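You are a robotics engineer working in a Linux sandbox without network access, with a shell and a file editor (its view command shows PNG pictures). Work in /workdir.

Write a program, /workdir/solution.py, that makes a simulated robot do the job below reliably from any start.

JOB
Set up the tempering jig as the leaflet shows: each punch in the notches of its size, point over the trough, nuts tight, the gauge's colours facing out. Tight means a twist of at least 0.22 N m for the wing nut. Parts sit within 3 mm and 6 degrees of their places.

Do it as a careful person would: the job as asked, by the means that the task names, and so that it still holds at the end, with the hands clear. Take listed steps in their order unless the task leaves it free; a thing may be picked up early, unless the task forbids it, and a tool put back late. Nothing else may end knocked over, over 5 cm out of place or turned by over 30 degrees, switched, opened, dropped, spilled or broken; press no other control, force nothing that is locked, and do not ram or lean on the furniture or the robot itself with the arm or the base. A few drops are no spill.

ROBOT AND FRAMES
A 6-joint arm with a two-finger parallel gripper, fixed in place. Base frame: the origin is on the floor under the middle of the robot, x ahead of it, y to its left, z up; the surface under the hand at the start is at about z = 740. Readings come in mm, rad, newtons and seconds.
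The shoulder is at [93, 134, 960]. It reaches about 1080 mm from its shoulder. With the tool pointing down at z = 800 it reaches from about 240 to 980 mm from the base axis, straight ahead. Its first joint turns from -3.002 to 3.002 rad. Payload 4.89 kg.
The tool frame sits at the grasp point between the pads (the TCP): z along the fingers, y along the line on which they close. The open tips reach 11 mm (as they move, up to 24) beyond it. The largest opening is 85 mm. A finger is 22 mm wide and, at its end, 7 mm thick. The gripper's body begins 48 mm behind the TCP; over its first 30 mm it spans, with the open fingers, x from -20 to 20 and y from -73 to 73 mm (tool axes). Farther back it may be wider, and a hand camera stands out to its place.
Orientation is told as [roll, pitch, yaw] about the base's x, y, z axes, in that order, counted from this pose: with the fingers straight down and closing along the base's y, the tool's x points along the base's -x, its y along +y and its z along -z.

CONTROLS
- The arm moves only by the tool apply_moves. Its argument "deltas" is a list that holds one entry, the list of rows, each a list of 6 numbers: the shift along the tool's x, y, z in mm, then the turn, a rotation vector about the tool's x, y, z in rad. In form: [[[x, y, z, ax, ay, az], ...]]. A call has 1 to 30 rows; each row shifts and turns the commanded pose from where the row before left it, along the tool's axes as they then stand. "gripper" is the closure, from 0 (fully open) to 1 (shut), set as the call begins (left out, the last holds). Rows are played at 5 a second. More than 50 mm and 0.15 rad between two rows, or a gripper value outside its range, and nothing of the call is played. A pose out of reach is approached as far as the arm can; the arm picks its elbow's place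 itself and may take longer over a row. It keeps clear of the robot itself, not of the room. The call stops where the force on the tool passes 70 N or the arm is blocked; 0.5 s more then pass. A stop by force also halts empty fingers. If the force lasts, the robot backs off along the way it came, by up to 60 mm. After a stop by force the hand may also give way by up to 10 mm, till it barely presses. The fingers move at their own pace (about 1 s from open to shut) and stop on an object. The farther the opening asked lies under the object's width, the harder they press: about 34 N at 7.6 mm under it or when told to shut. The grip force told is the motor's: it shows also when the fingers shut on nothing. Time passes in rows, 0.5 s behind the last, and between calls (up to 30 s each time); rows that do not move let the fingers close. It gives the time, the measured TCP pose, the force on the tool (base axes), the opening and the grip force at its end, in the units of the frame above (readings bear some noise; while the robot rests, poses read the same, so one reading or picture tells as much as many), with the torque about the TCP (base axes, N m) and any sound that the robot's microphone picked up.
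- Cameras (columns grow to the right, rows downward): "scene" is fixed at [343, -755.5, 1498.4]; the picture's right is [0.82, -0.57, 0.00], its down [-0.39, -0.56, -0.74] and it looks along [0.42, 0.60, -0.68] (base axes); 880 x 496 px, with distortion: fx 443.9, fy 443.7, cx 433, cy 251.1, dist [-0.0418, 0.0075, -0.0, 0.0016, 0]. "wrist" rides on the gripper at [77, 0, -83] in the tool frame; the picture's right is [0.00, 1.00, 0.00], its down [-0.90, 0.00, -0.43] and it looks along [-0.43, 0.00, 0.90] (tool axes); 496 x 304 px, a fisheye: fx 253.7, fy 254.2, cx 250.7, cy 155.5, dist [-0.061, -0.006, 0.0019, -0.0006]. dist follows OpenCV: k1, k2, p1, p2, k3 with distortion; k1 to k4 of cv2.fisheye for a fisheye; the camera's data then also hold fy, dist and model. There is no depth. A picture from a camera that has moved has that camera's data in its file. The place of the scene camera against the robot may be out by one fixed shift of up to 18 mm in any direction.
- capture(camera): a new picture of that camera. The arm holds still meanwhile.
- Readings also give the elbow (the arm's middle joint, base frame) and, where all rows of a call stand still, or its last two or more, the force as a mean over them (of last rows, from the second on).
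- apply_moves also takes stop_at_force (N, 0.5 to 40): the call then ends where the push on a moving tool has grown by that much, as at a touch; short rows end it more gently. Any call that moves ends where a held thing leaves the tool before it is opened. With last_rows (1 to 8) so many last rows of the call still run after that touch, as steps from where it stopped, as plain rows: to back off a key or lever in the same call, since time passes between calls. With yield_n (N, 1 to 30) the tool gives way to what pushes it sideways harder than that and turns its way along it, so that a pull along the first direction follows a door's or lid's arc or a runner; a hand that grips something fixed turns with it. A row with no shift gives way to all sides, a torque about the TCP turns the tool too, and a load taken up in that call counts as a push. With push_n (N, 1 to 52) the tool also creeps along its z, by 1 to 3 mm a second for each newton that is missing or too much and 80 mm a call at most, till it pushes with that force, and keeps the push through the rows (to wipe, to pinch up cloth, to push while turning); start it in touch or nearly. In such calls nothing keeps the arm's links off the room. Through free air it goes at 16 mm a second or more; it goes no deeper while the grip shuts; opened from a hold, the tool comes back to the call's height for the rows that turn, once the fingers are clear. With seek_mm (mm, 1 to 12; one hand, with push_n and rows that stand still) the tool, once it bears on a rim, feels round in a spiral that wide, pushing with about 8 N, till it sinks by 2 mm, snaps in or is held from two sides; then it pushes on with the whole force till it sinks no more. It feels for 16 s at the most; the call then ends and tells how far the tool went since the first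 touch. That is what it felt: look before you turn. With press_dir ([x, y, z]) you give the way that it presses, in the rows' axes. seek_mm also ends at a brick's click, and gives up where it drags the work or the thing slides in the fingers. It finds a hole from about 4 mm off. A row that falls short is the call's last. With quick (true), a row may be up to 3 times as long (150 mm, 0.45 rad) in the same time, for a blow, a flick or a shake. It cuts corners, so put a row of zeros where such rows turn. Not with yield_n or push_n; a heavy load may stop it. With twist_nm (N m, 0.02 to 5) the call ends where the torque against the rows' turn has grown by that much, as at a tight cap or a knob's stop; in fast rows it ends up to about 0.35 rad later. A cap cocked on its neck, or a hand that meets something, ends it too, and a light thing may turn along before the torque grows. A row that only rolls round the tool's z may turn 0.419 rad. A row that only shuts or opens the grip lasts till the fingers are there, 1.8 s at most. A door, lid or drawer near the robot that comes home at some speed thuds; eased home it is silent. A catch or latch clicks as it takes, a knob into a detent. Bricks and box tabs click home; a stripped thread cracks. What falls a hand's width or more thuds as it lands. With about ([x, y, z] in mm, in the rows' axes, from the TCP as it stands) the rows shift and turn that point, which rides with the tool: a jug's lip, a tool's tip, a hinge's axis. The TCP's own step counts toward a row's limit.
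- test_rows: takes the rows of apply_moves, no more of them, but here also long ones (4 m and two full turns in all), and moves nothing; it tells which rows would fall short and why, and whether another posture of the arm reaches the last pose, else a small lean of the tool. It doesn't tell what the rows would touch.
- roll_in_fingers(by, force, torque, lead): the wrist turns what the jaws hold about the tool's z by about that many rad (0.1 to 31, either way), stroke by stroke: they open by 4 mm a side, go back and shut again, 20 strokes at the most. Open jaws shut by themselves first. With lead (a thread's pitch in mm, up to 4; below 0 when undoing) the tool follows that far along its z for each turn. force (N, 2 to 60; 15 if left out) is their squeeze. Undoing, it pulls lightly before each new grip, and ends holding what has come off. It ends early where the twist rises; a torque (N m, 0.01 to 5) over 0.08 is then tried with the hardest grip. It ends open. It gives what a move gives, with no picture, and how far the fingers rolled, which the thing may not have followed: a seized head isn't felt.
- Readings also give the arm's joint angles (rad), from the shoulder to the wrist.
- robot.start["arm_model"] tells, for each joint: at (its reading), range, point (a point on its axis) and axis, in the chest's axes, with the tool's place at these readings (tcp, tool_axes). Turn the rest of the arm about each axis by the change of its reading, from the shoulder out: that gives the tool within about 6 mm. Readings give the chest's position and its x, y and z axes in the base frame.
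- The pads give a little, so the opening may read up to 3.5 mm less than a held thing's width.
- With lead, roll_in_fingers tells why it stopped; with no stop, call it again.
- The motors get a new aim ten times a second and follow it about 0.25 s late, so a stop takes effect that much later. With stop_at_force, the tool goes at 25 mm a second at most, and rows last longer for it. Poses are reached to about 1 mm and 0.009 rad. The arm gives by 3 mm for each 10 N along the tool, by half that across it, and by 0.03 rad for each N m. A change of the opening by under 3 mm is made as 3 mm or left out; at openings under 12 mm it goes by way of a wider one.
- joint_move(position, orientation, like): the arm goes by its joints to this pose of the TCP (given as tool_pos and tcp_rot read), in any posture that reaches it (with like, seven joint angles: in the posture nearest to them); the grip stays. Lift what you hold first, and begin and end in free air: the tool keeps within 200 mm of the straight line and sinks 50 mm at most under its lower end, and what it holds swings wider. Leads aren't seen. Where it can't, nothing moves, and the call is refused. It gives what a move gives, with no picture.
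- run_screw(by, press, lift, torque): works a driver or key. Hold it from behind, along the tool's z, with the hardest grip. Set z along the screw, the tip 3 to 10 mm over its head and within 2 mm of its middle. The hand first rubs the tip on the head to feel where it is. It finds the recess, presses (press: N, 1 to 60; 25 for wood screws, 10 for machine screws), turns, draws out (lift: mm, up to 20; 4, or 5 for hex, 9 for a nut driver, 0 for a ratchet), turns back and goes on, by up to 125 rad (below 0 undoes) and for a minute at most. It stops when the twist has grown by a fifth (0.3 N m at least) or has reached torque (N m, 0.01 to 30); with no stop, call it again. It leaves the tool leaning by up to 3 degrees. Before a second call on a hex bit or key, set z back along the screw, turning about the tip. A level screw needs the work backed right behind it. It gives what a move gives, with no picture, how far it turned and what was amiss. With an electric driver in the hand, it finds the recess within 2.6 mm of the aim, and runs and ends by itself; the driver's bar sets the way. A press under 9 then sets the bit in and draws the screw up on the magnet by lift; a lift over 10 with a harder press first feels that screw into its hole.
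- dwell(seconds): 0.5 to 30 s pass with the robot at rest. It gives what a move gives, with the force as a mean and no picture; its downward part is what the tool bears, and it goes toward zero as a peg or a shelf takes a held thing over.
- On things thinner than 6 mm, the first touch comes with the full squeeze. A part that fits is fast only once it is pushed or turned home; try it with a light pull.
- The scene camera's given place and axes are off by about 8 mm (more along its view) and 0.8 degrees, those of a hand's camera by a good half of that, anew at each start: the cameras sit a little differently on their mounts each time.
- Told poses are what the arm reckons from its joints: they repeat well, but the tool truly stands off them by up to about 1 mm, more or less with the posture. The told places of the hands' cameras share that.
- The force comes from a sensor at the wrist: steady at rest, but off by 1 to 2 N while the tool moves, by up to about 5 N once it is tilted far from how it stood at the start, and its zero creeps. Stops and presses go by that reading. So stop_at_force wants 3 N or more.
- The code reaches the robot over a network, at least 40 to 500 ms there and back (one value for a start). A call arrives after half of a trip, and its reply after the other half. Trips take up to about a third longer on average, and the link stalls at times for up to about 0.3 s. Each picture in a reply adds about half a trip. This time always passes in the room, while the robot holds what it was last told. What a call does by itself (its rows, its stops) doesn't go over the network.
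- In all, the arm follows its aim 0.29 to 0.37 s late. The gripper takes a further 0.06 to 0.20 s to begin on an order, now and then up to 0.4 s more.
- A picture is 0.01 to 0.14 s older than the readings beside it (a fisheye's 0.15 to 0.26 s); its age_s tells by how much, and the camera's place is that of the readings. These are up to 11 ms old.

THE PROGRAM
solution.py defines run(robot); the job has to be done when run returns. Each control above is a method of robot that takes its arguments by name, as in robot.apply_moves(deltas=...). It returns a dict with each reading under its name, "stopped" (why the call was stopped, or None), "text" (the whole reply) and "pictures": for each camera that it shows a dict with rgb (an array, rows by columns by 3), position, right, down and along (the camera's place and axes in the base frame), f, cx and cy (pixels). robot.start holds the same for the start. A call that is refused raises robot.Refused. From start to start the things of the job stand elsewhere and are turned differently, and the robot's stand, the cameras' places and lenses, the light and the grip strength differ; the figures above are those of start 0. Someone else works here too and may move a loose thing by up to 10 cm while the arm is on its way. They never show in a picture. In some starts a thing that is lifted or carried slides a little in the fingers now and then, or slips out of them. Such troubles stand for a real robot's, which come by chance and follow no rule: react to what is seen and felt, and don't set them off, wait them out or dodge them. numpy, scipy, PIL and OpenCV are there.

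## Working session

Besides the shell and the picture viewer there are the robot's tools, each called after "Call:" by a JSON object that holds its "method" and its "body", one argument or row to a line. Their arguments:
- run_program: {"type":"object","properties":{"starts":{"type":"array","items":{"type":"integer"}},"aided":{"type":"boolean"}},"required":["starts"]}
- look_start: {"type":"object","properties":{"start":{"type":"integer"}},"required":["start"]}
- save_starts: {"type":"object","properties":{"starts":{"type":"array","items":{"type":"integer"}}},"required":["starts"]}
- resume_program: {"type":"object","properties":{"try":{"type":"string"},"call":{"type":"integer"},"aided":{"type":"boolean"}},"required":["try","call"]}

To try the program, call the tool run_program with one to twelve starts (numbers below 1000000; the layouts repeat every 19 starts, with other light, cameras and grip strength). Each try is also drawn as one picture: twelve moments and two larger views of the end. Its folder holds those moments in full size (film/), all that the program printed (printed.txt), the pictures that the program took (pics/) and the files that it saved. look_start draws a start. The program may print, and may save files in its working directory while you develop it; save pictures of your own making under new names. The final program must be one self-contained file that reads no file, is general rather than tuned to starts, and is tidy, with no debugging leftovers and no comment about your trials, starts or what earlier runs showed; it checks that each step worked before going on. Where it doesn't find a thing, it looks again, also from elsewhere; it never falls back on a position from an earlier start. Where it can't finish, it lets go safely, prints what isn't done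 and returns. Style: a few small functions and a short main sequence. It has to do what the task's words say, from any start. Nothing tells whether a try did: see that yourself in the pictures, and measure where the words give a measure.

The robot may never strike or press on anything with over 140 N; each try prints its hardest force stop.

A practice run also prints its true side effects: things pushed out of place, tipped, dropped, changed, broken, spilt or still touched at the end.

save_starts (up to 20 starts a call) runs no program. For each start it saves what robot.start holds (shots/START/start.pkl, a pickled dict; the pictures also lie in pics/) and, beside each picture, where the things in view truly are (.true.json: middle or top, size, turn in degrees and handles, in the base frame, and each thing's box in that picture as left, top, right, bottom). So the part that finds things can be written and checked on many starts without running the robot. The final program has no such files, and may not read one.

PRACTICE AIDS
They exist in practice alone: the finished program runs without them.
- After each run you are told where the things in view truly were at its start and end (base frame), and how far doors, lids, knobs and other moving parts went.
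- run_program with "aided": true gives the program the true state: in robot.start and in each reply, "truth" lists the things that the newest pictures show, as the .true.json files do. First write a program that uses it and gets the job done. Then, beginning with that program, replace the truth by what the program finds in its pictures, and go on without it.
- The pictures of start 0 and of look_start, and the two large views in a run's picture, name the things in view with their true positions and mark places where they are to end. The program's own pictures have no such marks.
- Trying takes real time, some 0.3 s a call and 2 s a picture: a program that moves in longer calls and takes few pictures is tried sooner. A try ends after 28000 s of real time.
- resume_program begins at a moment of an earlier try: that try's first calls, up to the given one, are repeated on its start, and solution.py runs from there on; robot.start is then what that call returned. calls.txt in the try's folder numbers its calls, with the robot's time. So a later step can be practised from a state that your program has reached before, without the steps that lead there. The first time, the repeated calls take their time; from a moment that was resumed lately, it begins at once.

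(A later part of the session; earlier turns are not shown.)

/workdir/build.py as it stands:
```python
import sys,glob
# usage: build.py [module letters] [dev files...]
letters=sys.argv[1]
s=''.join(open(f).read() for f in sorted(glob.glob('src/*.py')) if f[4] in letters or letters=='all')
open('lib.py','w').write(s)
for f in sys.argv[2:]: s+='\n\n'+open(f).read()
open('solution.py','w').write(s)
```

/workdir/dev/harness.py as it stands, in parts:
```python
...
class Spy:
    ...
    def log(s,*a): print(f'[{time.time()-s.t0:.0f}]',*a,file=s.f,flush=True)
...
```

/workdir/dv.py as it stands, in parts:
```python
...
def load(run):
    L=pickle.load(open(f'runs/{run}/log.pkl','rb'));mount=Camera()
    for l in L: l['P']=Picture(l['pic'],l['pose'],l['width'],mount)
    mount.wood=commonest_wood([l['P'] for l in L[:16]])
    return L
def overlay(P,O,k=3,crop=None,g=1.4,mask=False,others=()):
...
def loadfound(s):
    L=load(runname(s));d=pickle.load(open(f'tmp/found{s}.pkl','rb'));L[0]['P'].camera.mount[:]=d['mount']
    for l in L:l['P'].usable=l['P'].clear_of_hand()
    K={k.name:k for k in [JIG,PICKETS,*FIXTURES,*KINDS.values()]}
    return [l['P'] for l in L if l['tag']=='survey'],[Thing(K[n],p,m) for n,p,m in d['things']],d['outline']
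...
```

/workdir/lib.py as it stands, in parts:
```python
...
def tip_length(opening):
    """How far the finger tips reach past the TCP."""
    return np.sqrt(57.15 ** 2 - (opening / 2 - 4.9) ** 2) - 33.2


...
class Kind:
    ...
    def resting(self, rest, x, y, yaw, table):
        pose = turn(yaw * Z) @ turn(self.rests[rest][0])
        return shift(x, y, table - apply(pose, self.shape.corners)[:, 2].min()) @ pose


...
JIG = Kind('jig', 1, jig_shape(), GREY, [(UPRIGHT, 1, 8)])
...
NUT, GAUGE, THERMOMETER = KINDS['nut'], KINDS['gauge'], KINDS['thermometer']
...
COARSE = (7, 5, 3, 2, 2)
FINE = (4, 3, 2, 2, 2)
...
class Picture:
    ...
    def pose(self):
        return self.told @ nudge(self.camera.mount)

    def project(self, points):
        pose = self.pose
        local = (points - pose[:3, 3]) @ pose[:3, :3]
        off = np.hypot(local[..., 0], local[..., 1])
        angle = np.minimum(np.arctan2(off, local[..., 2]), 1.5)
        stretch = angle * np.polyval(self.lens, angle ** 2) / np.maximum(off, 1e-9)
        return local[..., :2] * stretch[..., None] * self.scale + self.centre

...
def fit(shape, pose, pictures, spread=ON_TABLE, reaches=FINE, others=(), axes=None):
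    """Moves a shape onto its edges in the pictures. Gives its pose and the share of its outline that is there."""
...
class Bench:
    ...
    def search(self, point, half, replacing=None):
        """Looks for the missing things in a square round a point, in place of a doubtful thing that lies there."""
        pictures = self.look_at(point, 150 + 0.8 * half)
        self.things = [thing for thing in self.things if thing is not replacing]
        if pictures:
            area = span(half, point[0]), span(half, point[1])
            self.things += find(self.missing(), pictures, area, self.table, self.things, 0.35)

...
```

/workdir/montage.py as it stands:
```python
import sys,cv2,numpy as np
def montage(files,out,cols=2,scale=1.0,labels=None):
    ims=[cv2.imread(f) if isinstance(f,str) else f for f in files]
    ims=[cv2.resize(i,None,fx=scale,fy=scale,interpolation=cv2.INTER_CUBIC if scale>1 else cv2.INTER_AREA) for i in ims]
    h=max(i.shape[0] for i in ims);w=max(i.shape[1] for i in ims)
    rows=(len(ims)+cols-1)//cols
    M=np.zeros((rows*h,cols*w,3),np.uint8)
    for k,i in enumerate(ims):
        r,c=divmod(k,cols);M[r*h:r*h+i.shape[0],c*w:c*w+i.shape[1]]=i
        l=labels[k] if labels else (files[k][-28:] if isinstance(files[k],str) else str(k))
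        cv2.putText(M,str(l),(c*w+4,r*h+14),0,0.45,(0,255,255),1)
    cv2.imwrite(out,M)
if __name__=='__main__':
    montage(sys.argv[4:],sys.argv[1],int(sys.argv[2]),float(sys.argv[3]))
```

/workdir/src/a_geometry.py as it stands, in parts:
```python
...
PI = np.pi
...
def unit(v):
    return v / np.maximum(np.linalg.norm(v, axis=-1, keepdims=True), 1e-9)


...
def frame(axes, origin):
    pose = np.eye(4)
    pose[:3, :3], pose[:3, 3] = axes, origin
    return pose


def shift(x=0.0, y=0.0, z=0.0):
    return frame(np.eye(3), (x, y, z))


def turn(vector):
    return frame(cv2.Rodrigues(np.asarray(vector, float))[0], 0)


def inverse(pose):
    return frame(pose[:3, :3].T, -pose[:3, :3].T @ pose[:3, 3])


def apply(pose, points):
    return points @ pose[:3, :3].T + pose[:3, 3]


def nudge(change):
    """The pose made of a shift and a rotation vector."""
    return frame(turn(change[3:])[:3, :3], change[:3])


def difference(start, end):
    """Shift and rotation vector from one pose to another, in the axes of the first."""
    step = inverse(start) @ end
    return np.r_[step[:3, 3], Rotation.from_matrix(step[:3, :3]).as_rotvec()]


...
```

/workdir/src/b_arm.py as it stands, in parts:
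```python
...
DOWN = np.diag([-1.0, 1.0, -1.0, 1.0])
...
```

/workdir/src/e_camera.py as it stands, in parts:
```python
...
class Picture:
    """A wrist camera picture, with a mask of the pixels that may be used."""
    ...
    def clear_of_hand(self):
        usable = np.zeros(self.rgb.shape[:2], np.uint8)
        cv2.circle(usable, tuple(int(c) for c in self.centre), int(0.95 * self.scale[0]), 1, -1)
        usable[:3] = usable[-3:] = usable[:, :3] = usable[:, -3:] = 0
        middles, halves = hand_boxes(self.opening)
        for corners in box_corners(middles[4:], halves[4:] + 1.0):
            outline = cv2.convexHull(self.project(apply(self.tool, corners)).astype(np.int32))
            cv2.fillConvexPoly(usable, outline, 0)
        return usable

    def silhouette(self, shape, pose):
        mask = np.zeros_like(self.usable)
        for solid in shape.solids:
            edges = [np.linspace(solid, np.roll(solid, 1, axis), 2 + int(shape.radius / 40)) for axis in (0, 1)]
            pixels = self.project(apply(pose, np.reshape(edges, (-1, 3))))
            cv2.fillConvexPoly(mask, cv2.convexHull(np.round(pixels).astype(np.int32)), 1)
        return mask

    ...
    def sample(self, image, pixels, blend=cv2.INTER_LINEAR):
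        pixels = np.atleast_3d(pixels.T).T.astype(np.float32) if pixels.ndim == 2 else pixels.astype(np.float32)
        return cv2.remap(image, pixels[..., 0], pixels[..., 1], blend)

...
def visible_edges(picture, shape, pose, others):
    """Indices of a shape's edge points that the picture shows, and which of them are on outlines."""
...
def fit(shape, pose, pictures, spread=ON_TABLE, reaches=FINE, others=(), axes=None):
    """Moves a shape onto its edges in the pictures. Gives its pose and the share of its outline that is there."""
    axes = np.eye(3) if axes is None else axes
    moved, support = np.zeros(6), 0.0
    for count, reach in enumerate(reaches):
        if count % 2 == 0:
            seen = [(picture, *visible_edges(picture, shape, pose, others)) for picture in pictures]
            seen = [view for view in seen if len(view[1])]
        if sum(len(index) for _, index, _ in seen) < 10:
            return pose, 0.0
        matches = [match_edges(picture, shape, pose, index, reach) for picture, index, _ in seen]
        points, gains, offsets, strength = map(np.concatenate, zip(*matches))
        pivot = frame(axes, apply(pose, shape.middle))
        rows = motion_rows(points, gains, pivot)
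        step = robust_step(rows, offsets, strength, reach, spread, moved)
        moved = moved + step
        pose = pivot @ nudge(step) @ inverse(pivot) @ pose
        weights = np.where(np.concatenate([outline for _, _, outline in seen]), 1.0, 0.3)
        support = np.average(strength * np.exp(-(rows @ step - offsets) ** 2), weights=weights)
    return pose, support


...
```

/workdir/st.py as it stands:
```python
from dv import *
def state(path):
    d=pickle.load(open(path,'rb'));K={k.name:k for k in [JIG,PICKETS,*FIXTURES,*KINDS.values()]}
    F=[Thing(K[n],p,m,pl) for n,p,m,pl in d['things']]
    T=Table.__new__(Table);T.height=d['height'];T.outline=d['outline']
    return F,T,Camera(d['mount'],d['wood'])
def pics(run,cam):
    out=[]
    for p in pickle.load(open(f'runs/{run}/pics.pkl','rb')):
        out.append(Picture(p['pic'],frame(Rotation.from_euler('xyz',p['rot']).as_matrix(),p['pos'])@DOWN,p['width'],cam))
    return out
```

View /workdir/tmp/a.png

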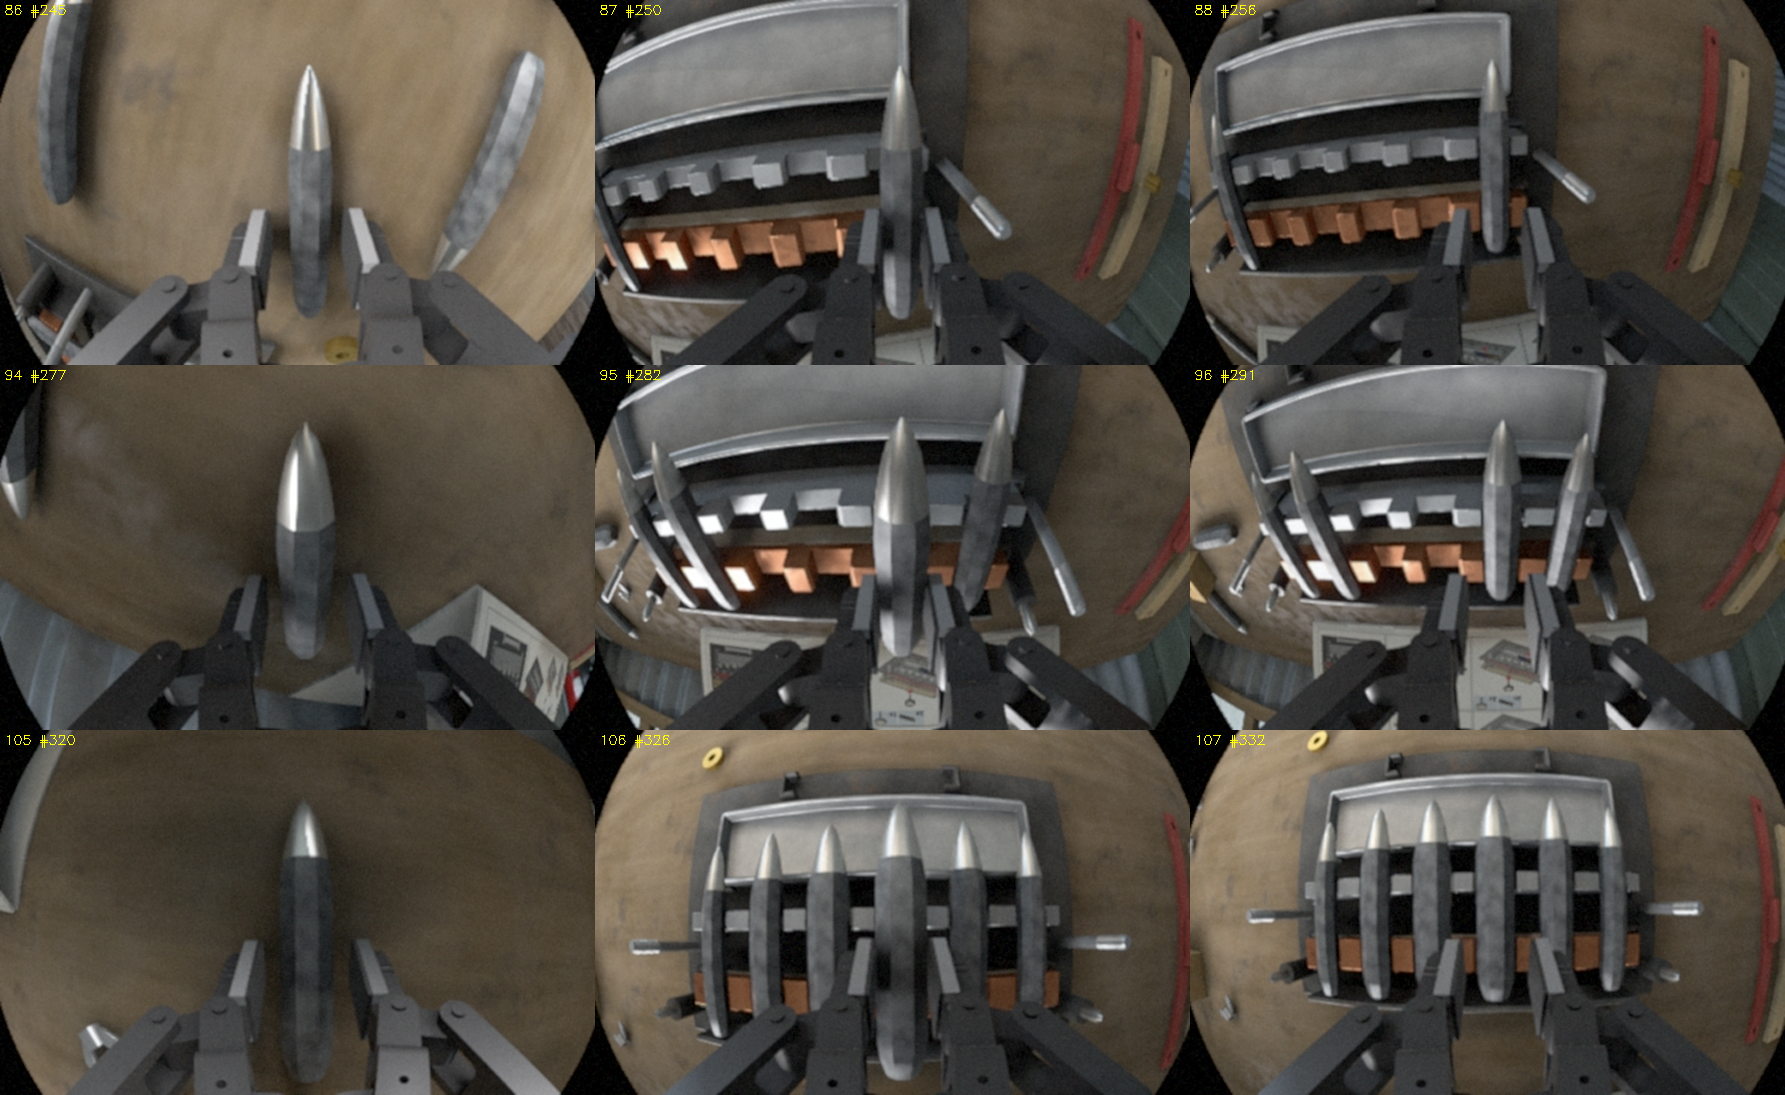

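```bash
cd /workdir; grep -E 'capture|==|load|sits|lowered|confirm|!!' runs/017_start3/log.txt | awk '/nut \[ 621/,/nut \[ 601. -404/' | cut -c1-110; grep -A22 'nut \[ 620. -431' runs/017_start3/log.txt | grep '#' | cut -c1-250 | head -12
```

```text
[768] == nut [ 621. -411.  749.] (False, 39.5, 54, 0, 0, array([ 620., -420.,  749.]))
[771] #466 capture 103
[771]   confirm [ 0.2  0.   0.   0.  -6.4 -0. ] 0.72
[774] #469 capture 104
[774]   confirm [ 0.  -0.   0.3  0.  -3.6 -0. ] 0.64
[781] #474 capture 105
[781]   load [-0.1  0.   0.1  0.  11.4 -0. ] sup 0.64 0.64 
[784]   lowered [-0.2  0.1 -0.6  0.5 -0.2 -1. ]
[787] == nut [ 620. -431.  749.] (False, 39.5, 54, 45, 45, array([ 620., -440.,  741.]))
[790] #481 capture 106
[790]   confirm [-3.6 -0.  -0.7  0.  73.4  0. ] 0.55
[792] #484 capture 107
[792]   confirm [  0.7  -0.    0.1   0.  -66.5   0. ] 0.52
[796] !! pick Lost('the nut was lost')
[798] #491 capture 108
[801] #493 capture 109
[805] #495 capture 110
[807] == nut [ 608. -423.  750.] (False, 19, 33, 10, 10, array([ 600., -420.,  749.]))
[811] #497 capture 111
[811]   confirm [-0.7  0.3  0.3  5.1 13.6 -0.1] 0.71
[814] #500 capture 112
[814]   confirm [  0.8  -1.5  -0.4  -8.5 -22.7   0.1] 0.69
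[828] #505 capture 113
[828]   load [-5.5 -0.   4.4 -0.  34.3 -0. ] sup 0.27 0.3 SLID
[832]   lowered [ 0.2 -3.1 -0.2  4.   1.4  1.2]
[836] == nut [ 594. -410.  749.] (False, 39.5, 54, 38, 52, array([ 600., -420.,  741.]))
[840] #512 capture 114
[840] !! confirm Lost('the nut was lost')
[843] #514 capture 115
[848] #516 capture 116
[852] #518 capture 117
[853] == nut [ 601. -404.  749.] (False, 19, 33, 10, 6, array([ 600., -400.,  749.]))
[789] #480 t949 apply {'gripper': 0.37058823529411766, 'rows': 12, 'sum': [-61.69, 0.1, -7.12, -0.0, 0.78, -0.0]} -> p[620.0, -488.3, 804.9] r[0.002, 0.787, -1.569] F[0.6, 1.1, 1.0] M[-0.2, 0.12, 0.2] w53.2 g0.2  {'mean force': [0.4, 1.16, 1.24]}
[790] #481 capture 106
[790] #482 t950 apply {'rows': 1, 'sum': [0.65, 0.62, 15.78, 0.05, -0.0, -0.05]} -> p[620.5, -476.0, 794.1] r[0.003, 0.785, -1.494] F[-0.1, 1.4, 1.2] M[-0.25, 0.02, 0.12] w53.2 g0.1  
[791] #483 t953 apply {'stop_at_force': 6, 'rows': 11, 'sum': [-0.04, 0.03, 40.02, 0.0, 0.0, 0.0]} -> p[618.7, -448.1, 765.9] r[0.003, 0.785, -1.494] F[0.9, 0.3, 0.9] M[-0.13, 0.12, 0.22] w53.2 g0.0  {'mean force': [0.7, 0.88, 1.14]}
[792] #484 capture 107
[793] #485 t955 apply {'gripper': 1.0, 'rows': 1, 'sum': [0.0, 0.0, 0.0, 0.0, 0.0, 0.0]} -> p[619.1, -448.2, 767.1] r[0.005, 0.789, -1.494] F[2.4, 0.4, 3.8] M[-0.07, 0.14, 0.23] w10.0 g26.3  {'mean force': [1.29, 0.61, 2.29]}
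[794] #486 t956 apply {'rows': 1, 'sum': [0.0, 0.0, 0.0, 0.0, 0.0, 0.0]} -> p[619.0, -448.2, 767.1] r[0.005, 0.789, -1.494] F[1.9, 0.5, 3.8] M[-0.08, 0.12, 0.2] w10.0 g26.7  {'mean force': [2.17, 0.66, 3.81]}
[795] #487 t958 apply {'gripper': 0.37058823529411766, 'rows': 1, 'sum': [0.0, 0.0, 0.0, 0.0, 0.0, 0.0]} -> p[618.7, -448.3, 765.9] r[-0.002, 0.786, -1.499] F[0.7, 0.9, 1.6] M[-0.24, 0.09, 0.19] w54.0 g0.1  {'mean force': [0.76, 0.66, 1.84]}
[795] #488 t959 apply {'rows': 1, 'sum': [0.0, 0.0, 0.0, 0.0, 0.0, 0.0]} -> p[618.7, -448.3, 765.9] r[-0.002, 0.786, -1.499] F[0.6, 0.8, 1.5] M[-0.23, 0.09, 0.19] w54.0 g0.1  {'mean force': [0.5, 0.79, 1.42]}
[796] #489 t961 apply {'rows': 5, 'sum': [-0.93, -0.56, -55.8, -0.05, 0.0, 0.05]} -> p[619.7, -488.4, 804.9] r[-0.002, 0.782, -1.574] F[0.6, 1.9, 1.3] M[-0.31, 0.11, 0.17] w54.0 g0.0  
[798] #490 t964 apply {'gripper': 0.0, 'rows': 12, 'sum': [118.48, -2.8, -30.73, -0.0, -0.79, 0.0]} -> p[617.2, -397.9, 887.7] r[0.0, -0.004, -1.571] F[0.9, 0.5, 1.5] M[-0.06, 0.13, 0.01] w85.2 g0.1  {'mean force': [0.45, 0.0, 1.65]}
[798] #491 capture 108
```

```bash
cd /workdir; cat > pc.py <<'E'
import sys,pickle,cv2,numpy as np
from montage import montage
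# crops: pc.py RUN idx scale cols [x0,x1,y0,y1]
run=sys.argv[1];idx=[int(a) for a in sys.argv[2].split(',')];scale=float(sys.argv[3]);cols=int(sys.argv[4])
x0,x1,y0,y1=[int(a) for a in sys.argv[5].split(',')] if len(sys.argv)>5 else (150,350,100,280)
P=pickle.load(open(f'runs/{run}/pics.pkl','rb'))
montage([np.clip(255*(P[i]['pic']['rgb'][y0:y1,x0:x1,::-1]/255.)**.75,0,255).astype(np.uint8) for i in idx],'tmp/a.png',cols,scale,[f'{i} #{P[i]["n"]}' for i in idx])
E
python pc.py 017_start3 103,104,105,106,107,108,112,113,114,115 1.7 5
```

```text
(no output)
```

View /workdir/tmp/a.png

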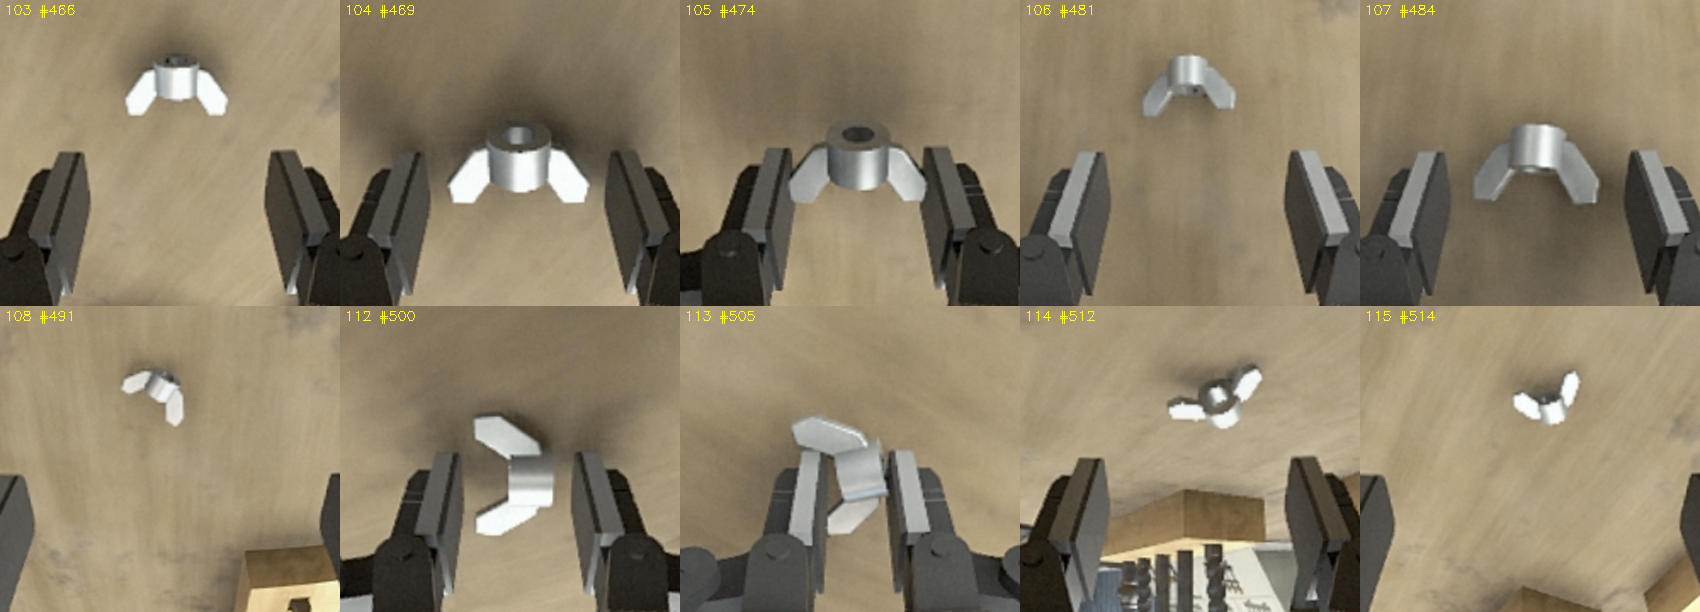

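```bash
cd /workdir; export OMP_NUM_THREADS=1 OPENBLAS_NUM_THREADS=1; python build.py all; cat > t14.py <<'E'
from st import *
import re
for s in range(19):
    P,F,_=loadfound(s)
    print(s,[(np.degrees(np.arcsin(t.pose[2,0])).round(),np.degrees(np.arcsin(t.pose[2,2])).round()) for t in F if t.kind is NUT],[np.degrees(np.arccos(t.pose[2,2])).round() for t in F if t.kind is THERMOMETER])
F,T,cam=state('runs/017_start3/s16.pkl');P=pics('017_start3',cam)
ims=[]
for idx,c in (((103,104),(621,-411)),((106,107),(620,-431)),((108,109,110),(608,-423)),((115,116,117),(601,-404))):
    V=[P[i] for i in idx]
    best=max((fit(NUT.shape,NUT.resting(1,0,0,y,T.height)@np.eye(4) if 0 else shift(*c,0)@shift(*(-apply(NUT.resting(1,0,0,y,T.height),NUT.shape.middle)*(1,1,0)))@NUT.resting(1,0,0,y,T.height)@turn(r*Z),V,(8,8,1,.3,.1,.3),COARSE+FINE,(),turn((y-PI/2)*Z)[:3,:3]) for y in np.arange(12)*PI/6 for r in (-.3,0,.3)),key=lambda f:f[1])
    print(idx,best[1],best[0][:3,3],np.degrees(np.arcsin(best[0][2,:3])))
    ims+=[overlay(v,[(NUT.shape,best[0])],5,(apply(best[0],NUT.shape.middle),380,300)) for v in V]
montage(ims,'tmp/a.png',5,1)
E
python t14.py
```

```text
0 [(np.float64(2.0), np.float64(-0.0)), (np.float64(2.0), np.float64(0.0))] [np.float64(2.0)]
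1 [(np.float64(0.0), np.float64(0.0)), (np.float64(-3.0), np.float64(0.0))] [np.float64(115.0)]
2 [(np.float64(-2.0), np.float64(-0.0)), (np.float64(-1.0), np.float64(-0.0))] [np.float64(114.0)]
3 [(np.float64(0.0), np.float64(0.0)), (np.float64(-1.0), np.float64(0.0))] [np.float64(13.0)]
4 [(np.float64(2.0), np.float64(-0.0)), (np.float64(1.0), np.float64(0.0))] [np.float64(89.0)]
5 [(np.float64(2.0), np.float64(0.0)), (np.float64(-1.0), np.float64(-1.0))] [np.float64(2.0)]
6 [(np.float64(5.0), np.float64(-0.0)), (np.float64(1.0), np.float64(-0.0))] [np.float64(164.0)]
7 [(np.float64(0.0), np.float64(-0.0)), (np.float64(-1.0), np.float64(-0.0))] [np.float64(115.0)]
8 [(np.float64(0.0), np.float64(-0.0)), (np.float64(-0.0), np.float64(0.0))] [np.float64(88.0)]
9 [(np.float64(1.0), np.float64(-0.0)), (np.float64(-2.0), np.float64(-0.0))] [np.float64(116.0)]
10 [(np.float64(1.0), np.float64(-0.0)), (np.float64(-3.0), np.float64(0.0))] [np.float64(3.0)]
11 [(np.float64(2.0), np.float64(-0.0)), (np.float64(-2.0), np.float64(-0.0))] [np.float64(113.0)]
12 [(np.float64(1.0), np.float64(-0.0)), (np.float64(1.0), np.float64(-0.0))] [np.float64(117.0)]
13 [(np.float64(-1.0), np.float64(0.0)), (np.float64(-1.0), np.float64(0.0))] [np.float64(113.0)]
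14 [(np.float64(2.0), np.float64(-0.0)), (np.float64(-1.0), np.float64(-0.0))] [np.float64(115.0)]
15 [(np.float64(-0.0), np.float64(0.0)), (np.float64(-2.0), np.float64(-1.0))] [np.float64(115.0)]
16 [(np.float64(2.0), np.float64(-0.0)), (np.float64(1.0), np.float64(1.0))] [np.float64(85.0)]
17 [(np.float64(-0.0), np.float64(0.0)), (np.float64(-1.0), np.float64(-0.0))] [np.float64(118.0)]
18 [(np.float64(1.0), np.float64(-0.0)), (np.float64(3.0), np.float64(0.0))] [np.float64(109.0)]
(103, 104) 0.7169885812780573 [ 615.76 -401.03  749.42] [ 0.81 89.18 -0.08]
(106, 107) 0.7111933252583938 [ 617.13 -419.14  749.19] [16.84 73.11 -1.24]
(108, 109, 110) 0.7382723868257944 [ 613.59 -413.6   749.67] [20.99 68.99 -0.9 ]
(115, 116, 117) 0.7558831043003492 [ 609.25 -411.9   748.78] [17.86 72.13 -0.14]
```

View /workdir/tmp/a.png

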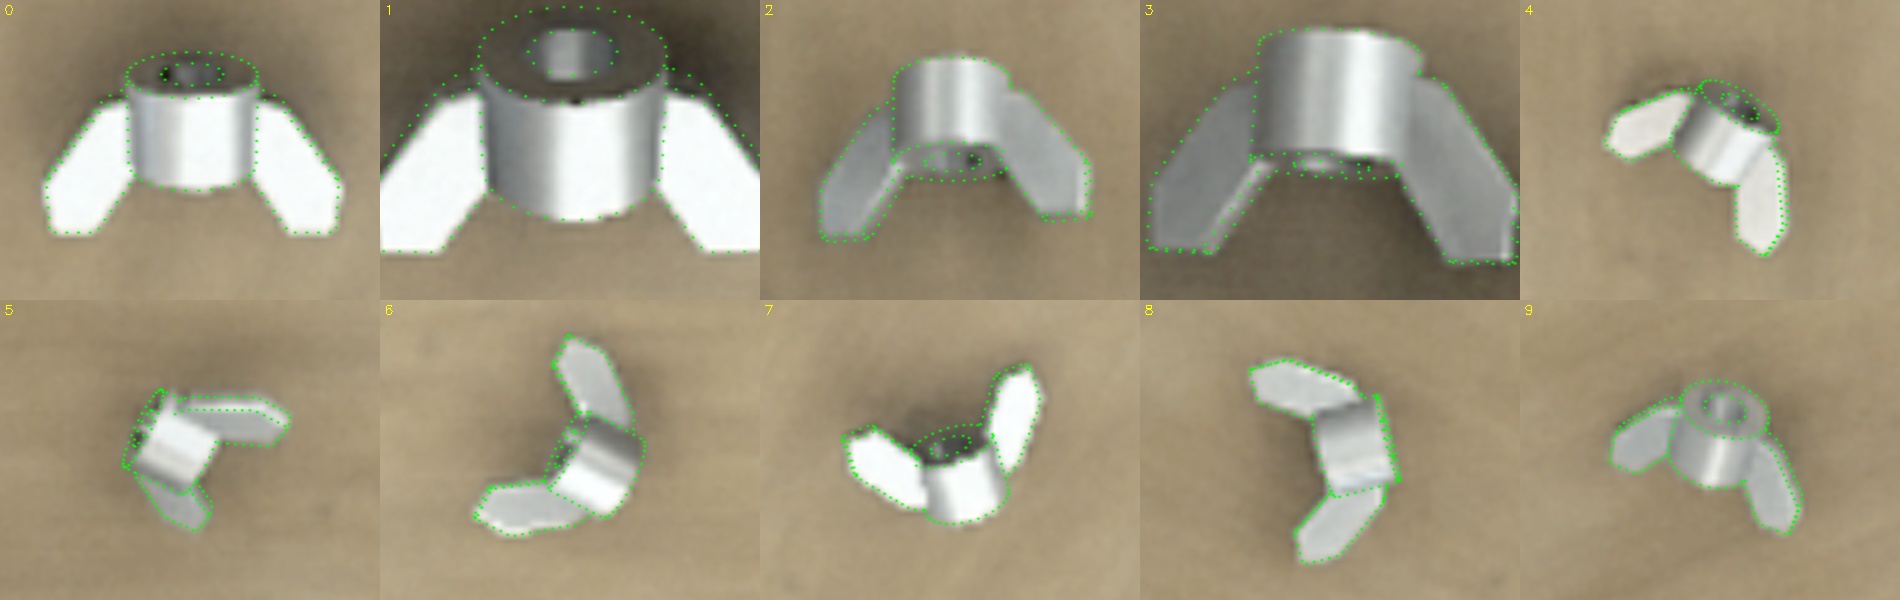

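```bash
cd /workdir; export OMP_NUM_THREADS=1 OPENBLAS_NUM_THREADS=1; grep -E 'capture|==' runs/017_start12/log.txt | awk '/== trough/,/== steel/' | cut -c1-60 | tr '\n' ' '; cat > t14.py <<'E'
from st import *
import glob
ims=[]
for run,idx in (('017_start1',(44,45)),('017_start12',None),('017_start5',None),('017_start3',None)):
    f=sorted(glob.glob(f'runs/{run}/stock*.pkl'),key=lambda s:int(s.split('stock')[1][:-4]))[0]
    F,T,cam=state(f);P=pics(run,cam);n=int(f.split('stock')[1][:-4])
    raw=pickle.load(open(f'runs/{run}/pics.pkl','rb'));i=[k for k,p in enumerate(raw) if p['n']>n][0]
    t=[t for t in F if t.kind.name=='trough'][0]
    for v in P[i:i+2]:
        ends=[apply(t.pose,np.array([s*105,0,8.])) for s in (-1,1)]
        e=min(ends,key=lambda e:abs(v.project(e)[1]-152))
        ims.append(overlay(v,[t.model],4,(e,460,300),mask=True))
montage(ims,'tmp/a.png',4,1)
E
python t14.py
```

```text
[241] == trough [841. -44. 749.] (True, 3, 17, 0, 0, array([ [246] #95 capture 44 [249] #98 capture 45 [255] #103 capture 46 [268] #109 capture 47 [283] #115 capture 48 [295] #124 capture 49 [295] == brick [668. 145. 749.] (True, 20, 34, 0, 0, array([ [298] #126 capture 50 [300] #129 capture 51 [306] #134 capture 52 [318] #143 capture 53 [320] #145 capture 54 [322] #147 capture 55 [325] #149 capture 56 [325] == steel comb [645. 214. 758.] (True, 11, 25, 0, 0, ar 
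```

View /workdir/tmp/a.png

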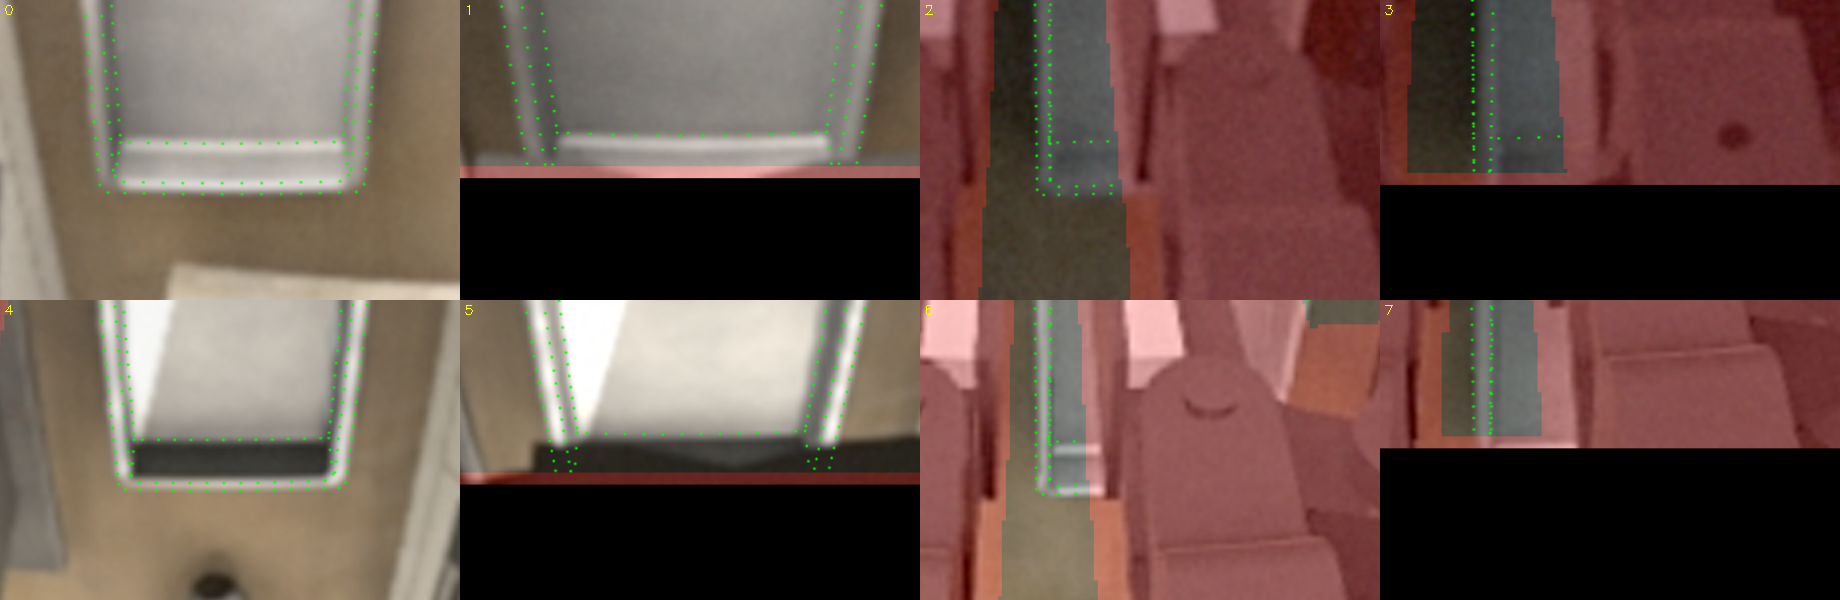

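```bash
cd /workdir; export OMP_NUM_THREADS=1 OPENBLAS_NUM_THREADS=1
python - <<'E'
import re
s=open('src/e_camera.py').read()
s=s.replace("usable[:3] = usable[-3:] = usable[:, :3] = usable[:, -3:] = 0","usable[:3] = usable[-16:] = usable[:, :3] = usable[:, -3:] = 0")
s+='''

def contours(picture):
    """Per pixel, the steepest change in any colour, as a vector that is about one long on the crest of an edge."""
    slopes = np.stack([cv2.Sobel(picture.tones, -1, *order) / 4 for order in ((1, 0), (0, 1))], -1)
    steepest = np.take_along_axis(slopes, np.linalg.norm(slopes, axis=3).argmax(2)[..., None, None], 2)[:, :, 0]
    return steepest / (ndimage.maximum_filter(np.linalg.norm(steepest, axis=2), 5)[..., None] + 0.03)


def track_slide(shape, held, before, after):
    """Compares two pictures of a held shape. Gives the motion along the pads that lays the first one's contours onto
    the second one's, as a pose in tool axes, and how much better that matches than no motion."""
    first, second = contours(before), contours(after) * after.usable[..., None]
    edges = apply(held, shape.points[visible_edges(before, shape, before.tool @ held, ())[0]])
    inside = cv2.dilate(before.silhouette(shape, before.tool @ held), np.ones((3, 3))) & before.usable & after.usable
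    pixels = np.argwhere(inside & (np.linalg.norm(first, axis=2) > 0.45))[:, ::-1]
    if len(pixels) < 30 or len(edges) < 10:
        return np.eye(4), 0.0
    marks = first[pixels[:, 1], pixels[:, 0]]
    chosen = np.concatenate([np.flatnonzero(group)[::1 + group.sum() // 200]
                             for group in (abs(unit(marks)[:, 1]) > 0.5, abs(unit(marks)[:, 1]) <= 0.5)])
    pixels, marks = pixels[chosen], marks[chosen]
    points = edges[cKDTree(before.project(apply(before.tool, edges))).query(pixels)[1]]
    pivot = shift(z=tip_length(before.opening) - 5)

    def motion(slide):
        return pivot @ nudge(np.array([slide[0], 0, slide[1], 0, slide[2], 0])) @ inverse(pivot)

    def match(slides):
        places = before.project(np.array([apply(before.tool @ motion(slide), points) for slide in slides]))
        found = after.sample(second, pixels + places - before.project(apply(before.tool, points)))
        return np.mean((found * marks).sum(2) ** 2, 1) - 2e-5 * np.square(slides / (1, 1, 0.02)).sum(1)

    steps = np.array([1.0, 1.5, 1.5 / max(shape.radius, 30)])
    slides = np.mgrid[-10:11, -2:8, -7:8].reshape(3, -1).T * steps
    for _ in range(3):
        steps /= 2
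        slides = slides[np.argsort(-match(slides))[:12], None] + np.mgrid[-1:2, -1:2, -1:2].reshape(3, -1).T * steps
        slides = slides.reshape(-1, 3)
    scores = match(slides)
    return motion(slides[scores.argmax()]), scores.max() / match(np.zeros((1, 3)))[0]
'''
open('src/e_camera.py','w').write(s)
E
python build.py all; cat > t15.py <<'E'
from st import *
import re,sys,glob
for run in sys.argv[1:]:
    f=sorted(glob.glob(f'runs/{run}/stock*.pkl'),key=lambda s:int(s.split('stock')[1][:-4]))[0]
    F,T,cam=state(f);raw=pickle.load(open(f'runs/{run}/pics.pkl','rb'))
    def pic(i): p=raw[i];return Picture(p['pic'],frame(Rotation.from_euler('xyz',p['rot']).as_matrix(),p['pos'])@DOWN,p['width'],cam)
    last=None
    for l in open(f'runs/{run}/log.txt'):
        m=re.search(r'capture (\d+)',l)
        if m: last=int(m[1])
        m=re.search(r'== ([a-z ]+) \[(.*?)\]',l)
        if m: name=m[1];c=np.array(m[2].split(),float)
        if 'picked' in l: ref=last
        if ' load ' in l:
            t=[t for t in F if t.kind.name==name and np.linalg.norm(t.middle-c)<6]
            if not t: continue
            a,b=pic(ref),pic(last);t0=time.time()
            M,g=track_slide(t[0].kind.shape,inverse(a.tool)@t[0].pose,a,b)
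            print(run[4:],name,ref,last,(difference(shift(z=18),M@shift(z=18))*(1,1,1,1e3,1e3,1e3))[[0,2,4]].round(1),round(g,2),round(time.time()-t0,1))
E
python t15.py 017_start1 017_start5 017_start3 017_start12
```

```text
start1 trough 45 46 [0. 0. 0.] 1.0 0.2
start5 trough 31 32 [  0.6   2.4 -36.3] 1.11 0.2
start5 brick 35 36 [ -2.8   2.1 100.5] 1.29 0.2
start5 brick 35 37 [ -0.8  -4.3 102.1] 1.51 0.2
start5 brick 35 38 [  0.   -4.3 102.1] 1.61 0.2
start3 trough 30 31 [-0.5 -1.5 -3.3] 1.64 0.2
start3 brick 34 35 [ -2.5  -1.7 -13. ] 1.01 0.2
start3 steel comb 38 39 [0. 0. 0.] 1.0 0.2
start3 copper comb 42 43 [0. 0. 0.] 1.0 0.2
start3 small punch 46 47 [0. 0. 0.] 1.0 0.3
start3 small punch 50 51 [ 0.3  0.2 -6.2] 1.01 0.3
start3 medium punch 54 55 [ -2.6   4.3 -47.8] 1.01 0.3
start3 medium punch 58 59 [0. 0. 0.] 1.0 0.3
start3 large punch 65 66 [0. 0. 0.] 1.0 0.2
start3 large punch 65 67 [   0.2    0.4 -117.6] 1.38 0.3
start3 large punch 70 71 [0. 0. 0.] 1.0 0.3
start3 sleeve 74 75 [ 3.  -3.  37.5] 1.05 0.3
start3 sleeve 78 79 [ 0.5  0.4 43.8] 1.02 0.2
start3 bar 82 83 [0.4 0.4 5. ] 1.09 0.2
start3 collar 86 87 [0. 0. 0.] 1.0 0.1
start3 collar 90 91 [  -4.1   10.6 -212.5] 1.06 0.2
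start3 nut 97 98 [0. 0. 0.] 1.0 0.3
start3 nut 104 105 [0.4 0.2 0. ] 1.03 0.3
start12 trough 45 46 [-0.6  2.6  3.3] 1.87 0.2
start12 trough 45 47 [-0.5  1.7 31.4] 1.12 0.2
start12 trough 45 48 [-0.9  1.5 46.2] 1.44 0.2
start12 brick 51 52 [0. 0. 0.] 1.0 0.2
start12 steel comb 63 64 [ -5.6   8.6 -99.8] 1.71 0.3
start12 small punch 82 83 [-0.   0.4  9.3] 1.0 0.3
start12 small punch 86 87 [  -0.5   -3.6 -118.3] 1.03 0.3
start12 medium punch 90 91 [0. 0. 0.] 1.0 0.2
start12 medium punch 94 95 [ -0.4   4.1 -29.9] 1.45 0.2
start12 large punch 101 102 [-1.7 -3.9 86. ] 1.07 0.2
start12 large punch 105 106 [ -0.    1.5 -34.4] 1.01 0.3
start12 sleeve 109 110 [-0.6 -0.2 25. ] 1.16 0.3
start12 sleeve 113 114 [0. 0. 0.] 1.0 0.3
start12 bar 117 118 [ -3.    4.1 -62.2] 1.32 0.3
start12 collar 124 125 [0. 0. 0.] 1.0 0.2
start12 collar 128 129 [0. 0. 0.] 1.0 0.2
start12 nut 132 133 [0.4 0.4 6.3] 1.0 0.3
```

```bash
cd /workdir; python - <<'E'
import pickle,numpy as np
from montage import montage
ims=[];lab=[]
for run,idx in (('017_start5',(35,36,37)),('017_start12',(63,64,117,118))):
    P=pickle.load(open(f'runs/{run}/pics.pkl','rb'))
    for i in idx: ims.append(np.clip(255*(P[i]['pic']['rgb'][:,170:330,::-1]/255.)**.75,0,255).astype(np.uint8));lab.append(str(i))
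montage(ims,'tmp/a.png',7,1.7,lab)
E
grep -A26 '== brick' runs/017_start5/log.txt | tail -17 | cut -c1-250
```

```text
[224] #89 t188 apply {'rows': 3, 'sum': [-0.41, -0.19, -11.94, 0.0, 0.0, 0.0]} -> p[747.4, 80.8, 781.5] r[-0.003, 0.0, -0.227] F[1.0, -0.3, -1.3] M[0.04, 0.14, -0.01] w20.1 g37.8  
[224]   picked w 20.1
[227] #90 t193 apply {'rows': 22, 'sum': [112.55, -171.76, -34.02, -0.0, -0.0, -1.8]} -> p[752.9, -154.9, 815.6] r[-0.004, 0.0, 1.566] F[-0.3, 0.0, -0.5] M[0.01, -0.06, 0.01] w20.1 g37.3  {'mean force': [-0.15, 0.06, -0.75]}
[229] #91 capture 36
[229]   load [-5.3 -0.   1.3 -0.  25.1 -0.3] sup 0.61 0.61 SLID
[230] #92 t195 apply {'rows': 3, 'sum': [5.19, 0.08, 4.77, -0.0, -0.03, -0.0]} -> p[753.3, -160.4, 810.8] r[0.002, -0.026, 1.572] F[-1.1, 0.0, -0.6] M[-0.03, -0.16, -0.01] w20.1 g37.7  
[230] #93 t196 apply {'stop_at_force': 4, 'rows': 18, 'sum': [0.7, 0.17, 33.06, 0.0, -0.0, 0.0]} -> p[753.5, -160.5, 808.6] r[0.001, -0.024, 1.573] F[-1.0, 0.7, 0.1] M[-0.13, -0.15, 0.01] w20.1 g37.5 stopped in row 3: the force on the tool changed by
[235] #94 t201 apply {'push_n': 7, 'seek_mm': 3, 'press_dir': [np.float64(0.023997696066354296), np.float64(-0.0009997118472050738), np.float64(0.9997115139677694)], 'rows': 3, 'sum': [0.0, 0.0, 0.0, 0.0, 0.0, 0.0]} -> p[752.6, -159.9, 792.6] r[-0.00
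[236] #95 t203 apply {'rows': 6, 'sum': [1.87, -0.1, -24.27, -0.0, -0.0, 0.0]} -> p[752.3, -160.1, 816.8] r[-0.004, 0.077, 1.571] F[-0.4, -0.1, -1.2] M[0.0, -0.07, -0.02] w20.1 g37.3  
[238] #96 t205 apply {'rows': 7, 'sum': [3.34, -0.23, 0.03, -0.0, -0.1, 0.0]} -> p[752.7, -160.0, 816.6] r[-0.002, -0.028, 1.571] F[-0.4, -0.6, 0.2] M[0.09, -0.07, 0.0] w20.1 g37.7  {'mean force': [-0.18, -0.21, -0.26]}
[239] #97 capture 37
[239]   load [-0.3 -0.   0.2 -0.  14.3  0. ] sup 0.53 0.53 
[240] #98 t206 apply {'rows': 3, 'sum': [0.07, 0.02, 5.91, -0.0, 0.0, 0.0]} -> p[752.6, -159.9, 810.8] r[-0.002, -0.028, 1.571] F[-0.6, -0.2, -0.3] M[0.02, -0.1, 0.01] w20.1 g38.0  
[241] #99 t208 apply {'stop_at_force': 4, 'rows': 18, 'sum': [0.84, 0.01, 33.05, -0.0, 0.0, 0.0]} -> p[752.7, -160.1, 804.0] r[-0.002, -0.028, 1.571] F[-0.3, 0.6, -0.5] M[-0.1, -0.01, 0.0] w20.1 g38.3 stopped in row 6: the force on the tool changed b
[244] #100 t212 apply {'push_n': 7, 'seek_mm': 3, 'press_dir': [np.float64(0.02799634147675039), np.float64(0.0019992147184095636), np.float64(0.9996060263946127)], 'rows': 3, 'sum': [0.0, 0.0, 0.0, 0.0, 0.0, 0.0]} -> p[752.3, -159.8, 792.4] r[-0.004
[245] #101 t214 apply {'rows': 6, 'sum': [1.28, -0.1, -24.51, -0.0, -0.0, 0.0]} -> p[752.0, -159.8, 817.0] r[-0.004, 0.052, 1.578] F[-0.4, 0.6, -1.3] M[-0.1, -0.07, -0.04] w20.1 g37.7  
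[248] #102 t217 apply {'rows': 7, 'sum': [2.62, -0.53, 0.04, -0.0, -0.08, 0.01]} -> p[752.1, -159.6, 816.6] r[-0.001, -0.03, 1.569] F[-0.4, 0.5, -0.7] M[-0.06, -0.07, 0.0] w20.1 g37.9  {'mean force': [-0.39, 0.2, -0.9]}
```

View /workdir/tmp/a.png

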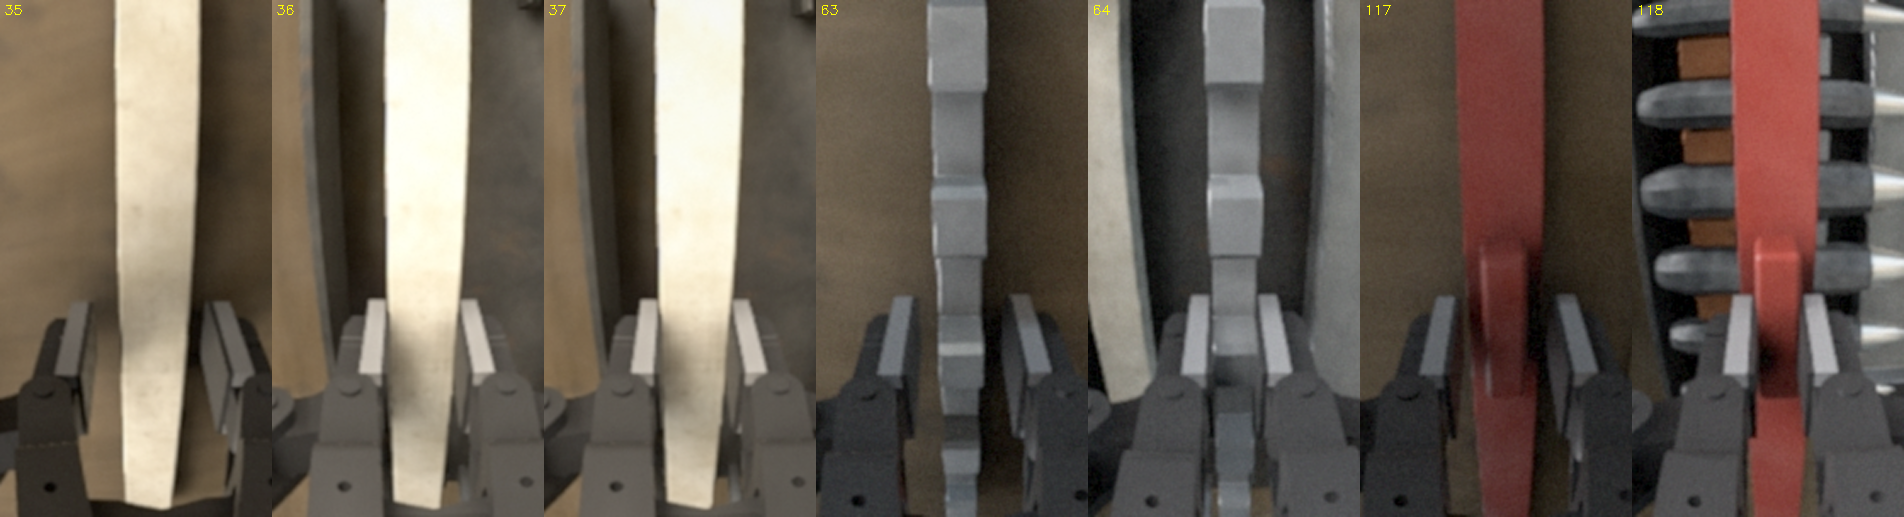

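```bash
cd /workdir; export OMP_NUM_THREADS=1 OPENBLAS_NUM_THREADS=1; python - <<'E'
s=open('src/e_camera.py').read()
s=s.replace("""        weights = np.where(np.concatenate([outline for _, _, outline in seen]), 1.0, 0.3)
        support = np.average(strength * np.exp(-(rows @ step - offsets) ** 2), weights=weights)
    return pose, support
""","""    sway = (np.linalg.solve(rows.T @ rows + np.diag(1 / np.square(spread)), rows.T).T * rows).sum(1)
    weights = np.where(np.concatenate([outline for _, _, outline in seen]), 1.0, 0.3) * (sway + sway.mean())
    return pose, np.average(strength * np.exp(-(rows @ step - offsets) ** 2), weights=weights)
""").replace("moved, support = np.zeros(6), 0.0\n    for count","moved = np.zeros(6)\n    for count")
open('src/e_camera.py','w').write(s)
E
python build.py all; cat > t14.py <<'E'
from st import *
ims=[]
for n,idx in ((5,[84]),(6,[88]),(7,[92]),(8,[96]),(8,[97,98,99]),(9,[103]),(10,[107])):
    F,T,cam=state(f'runs/017_start12/s{n}.pkl');P=pics('017_start12',cam)
    G=state(f'runs/017_start12/s{n-1}.pkl')[0]
    t=[t for t in F if t.placed and not any(g.placed and np.allclose(g.pose,t.pose) for g in G)][0]
    others=[o.model for o in F if o is not t and (o.placed or o.kind is JIG)]
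    R=[fit(t.kind.shape,t.pose@shift(x),[P[i] for i in idx],(4,1,1,.1,.02,.02),FINE,others,t.pose[:3,:3]) for x in (-6,-3,0,3,6,9)]
    print(t.kind.name,idx,[(difference(t.pose,p)[0].round(1).item(),round(float(s),2)) for p,s in R])
    b=max(R,key=lambda r:r[1])[0]
    ims.append(overlay(P[idx[0]],[(t.kind.shape,b)],3,(apply(b,np.array([8.,0,0])),260,600),others=others))
montage(ims,'tmp/a.png',7,1)
E
python t14.py
```

```text
small punch [84] [(-3.2, 0.54), (-1.1, 0.53), (0.2, 0.71), (2.7, 0.47), (4.2, 0.49), (6.5, 0.45)]
small punch [88] [(-6.9, 0.46), (-0.8, 0.5), (-0.2, 0.48), (3.2, 0.67), (3.3, 0.68), (8.6, 0.48)]
medium punch [92] [(-4.4, 0.5), (-0.5, 0.6), (0.6, 0.65), (0.6, 0.65), (4.2, 0.42), (7.8, 0.43)]
medium punch [96] [(-5.0, 0.57), (-3.0, 0.52), (3.1, 0.69), (3.3, 0.7), (3.5, 0.69), (6.9, 0.52)]
medium punch [97, 98, 99] [(-3.8, 0.51), (-1.1, 0.52), (2.7, 0.63), (2.8, 0.64), (4.2, 0.64), (8.1, 0.5)]
large punch [103] [(-7.1, 0.43), (-2.9, 0.61), (-0.8, 0.64), (-0.7, 0.63), (3.3, 0.41), (8.1, 0.39)]
large punch [107] [(-6.4, 0.52), (-1.2, 0.62), (-1.1, 0.62), (1.0, 0.6), (4.7, 0.41), (7.8, 0.44)]
```

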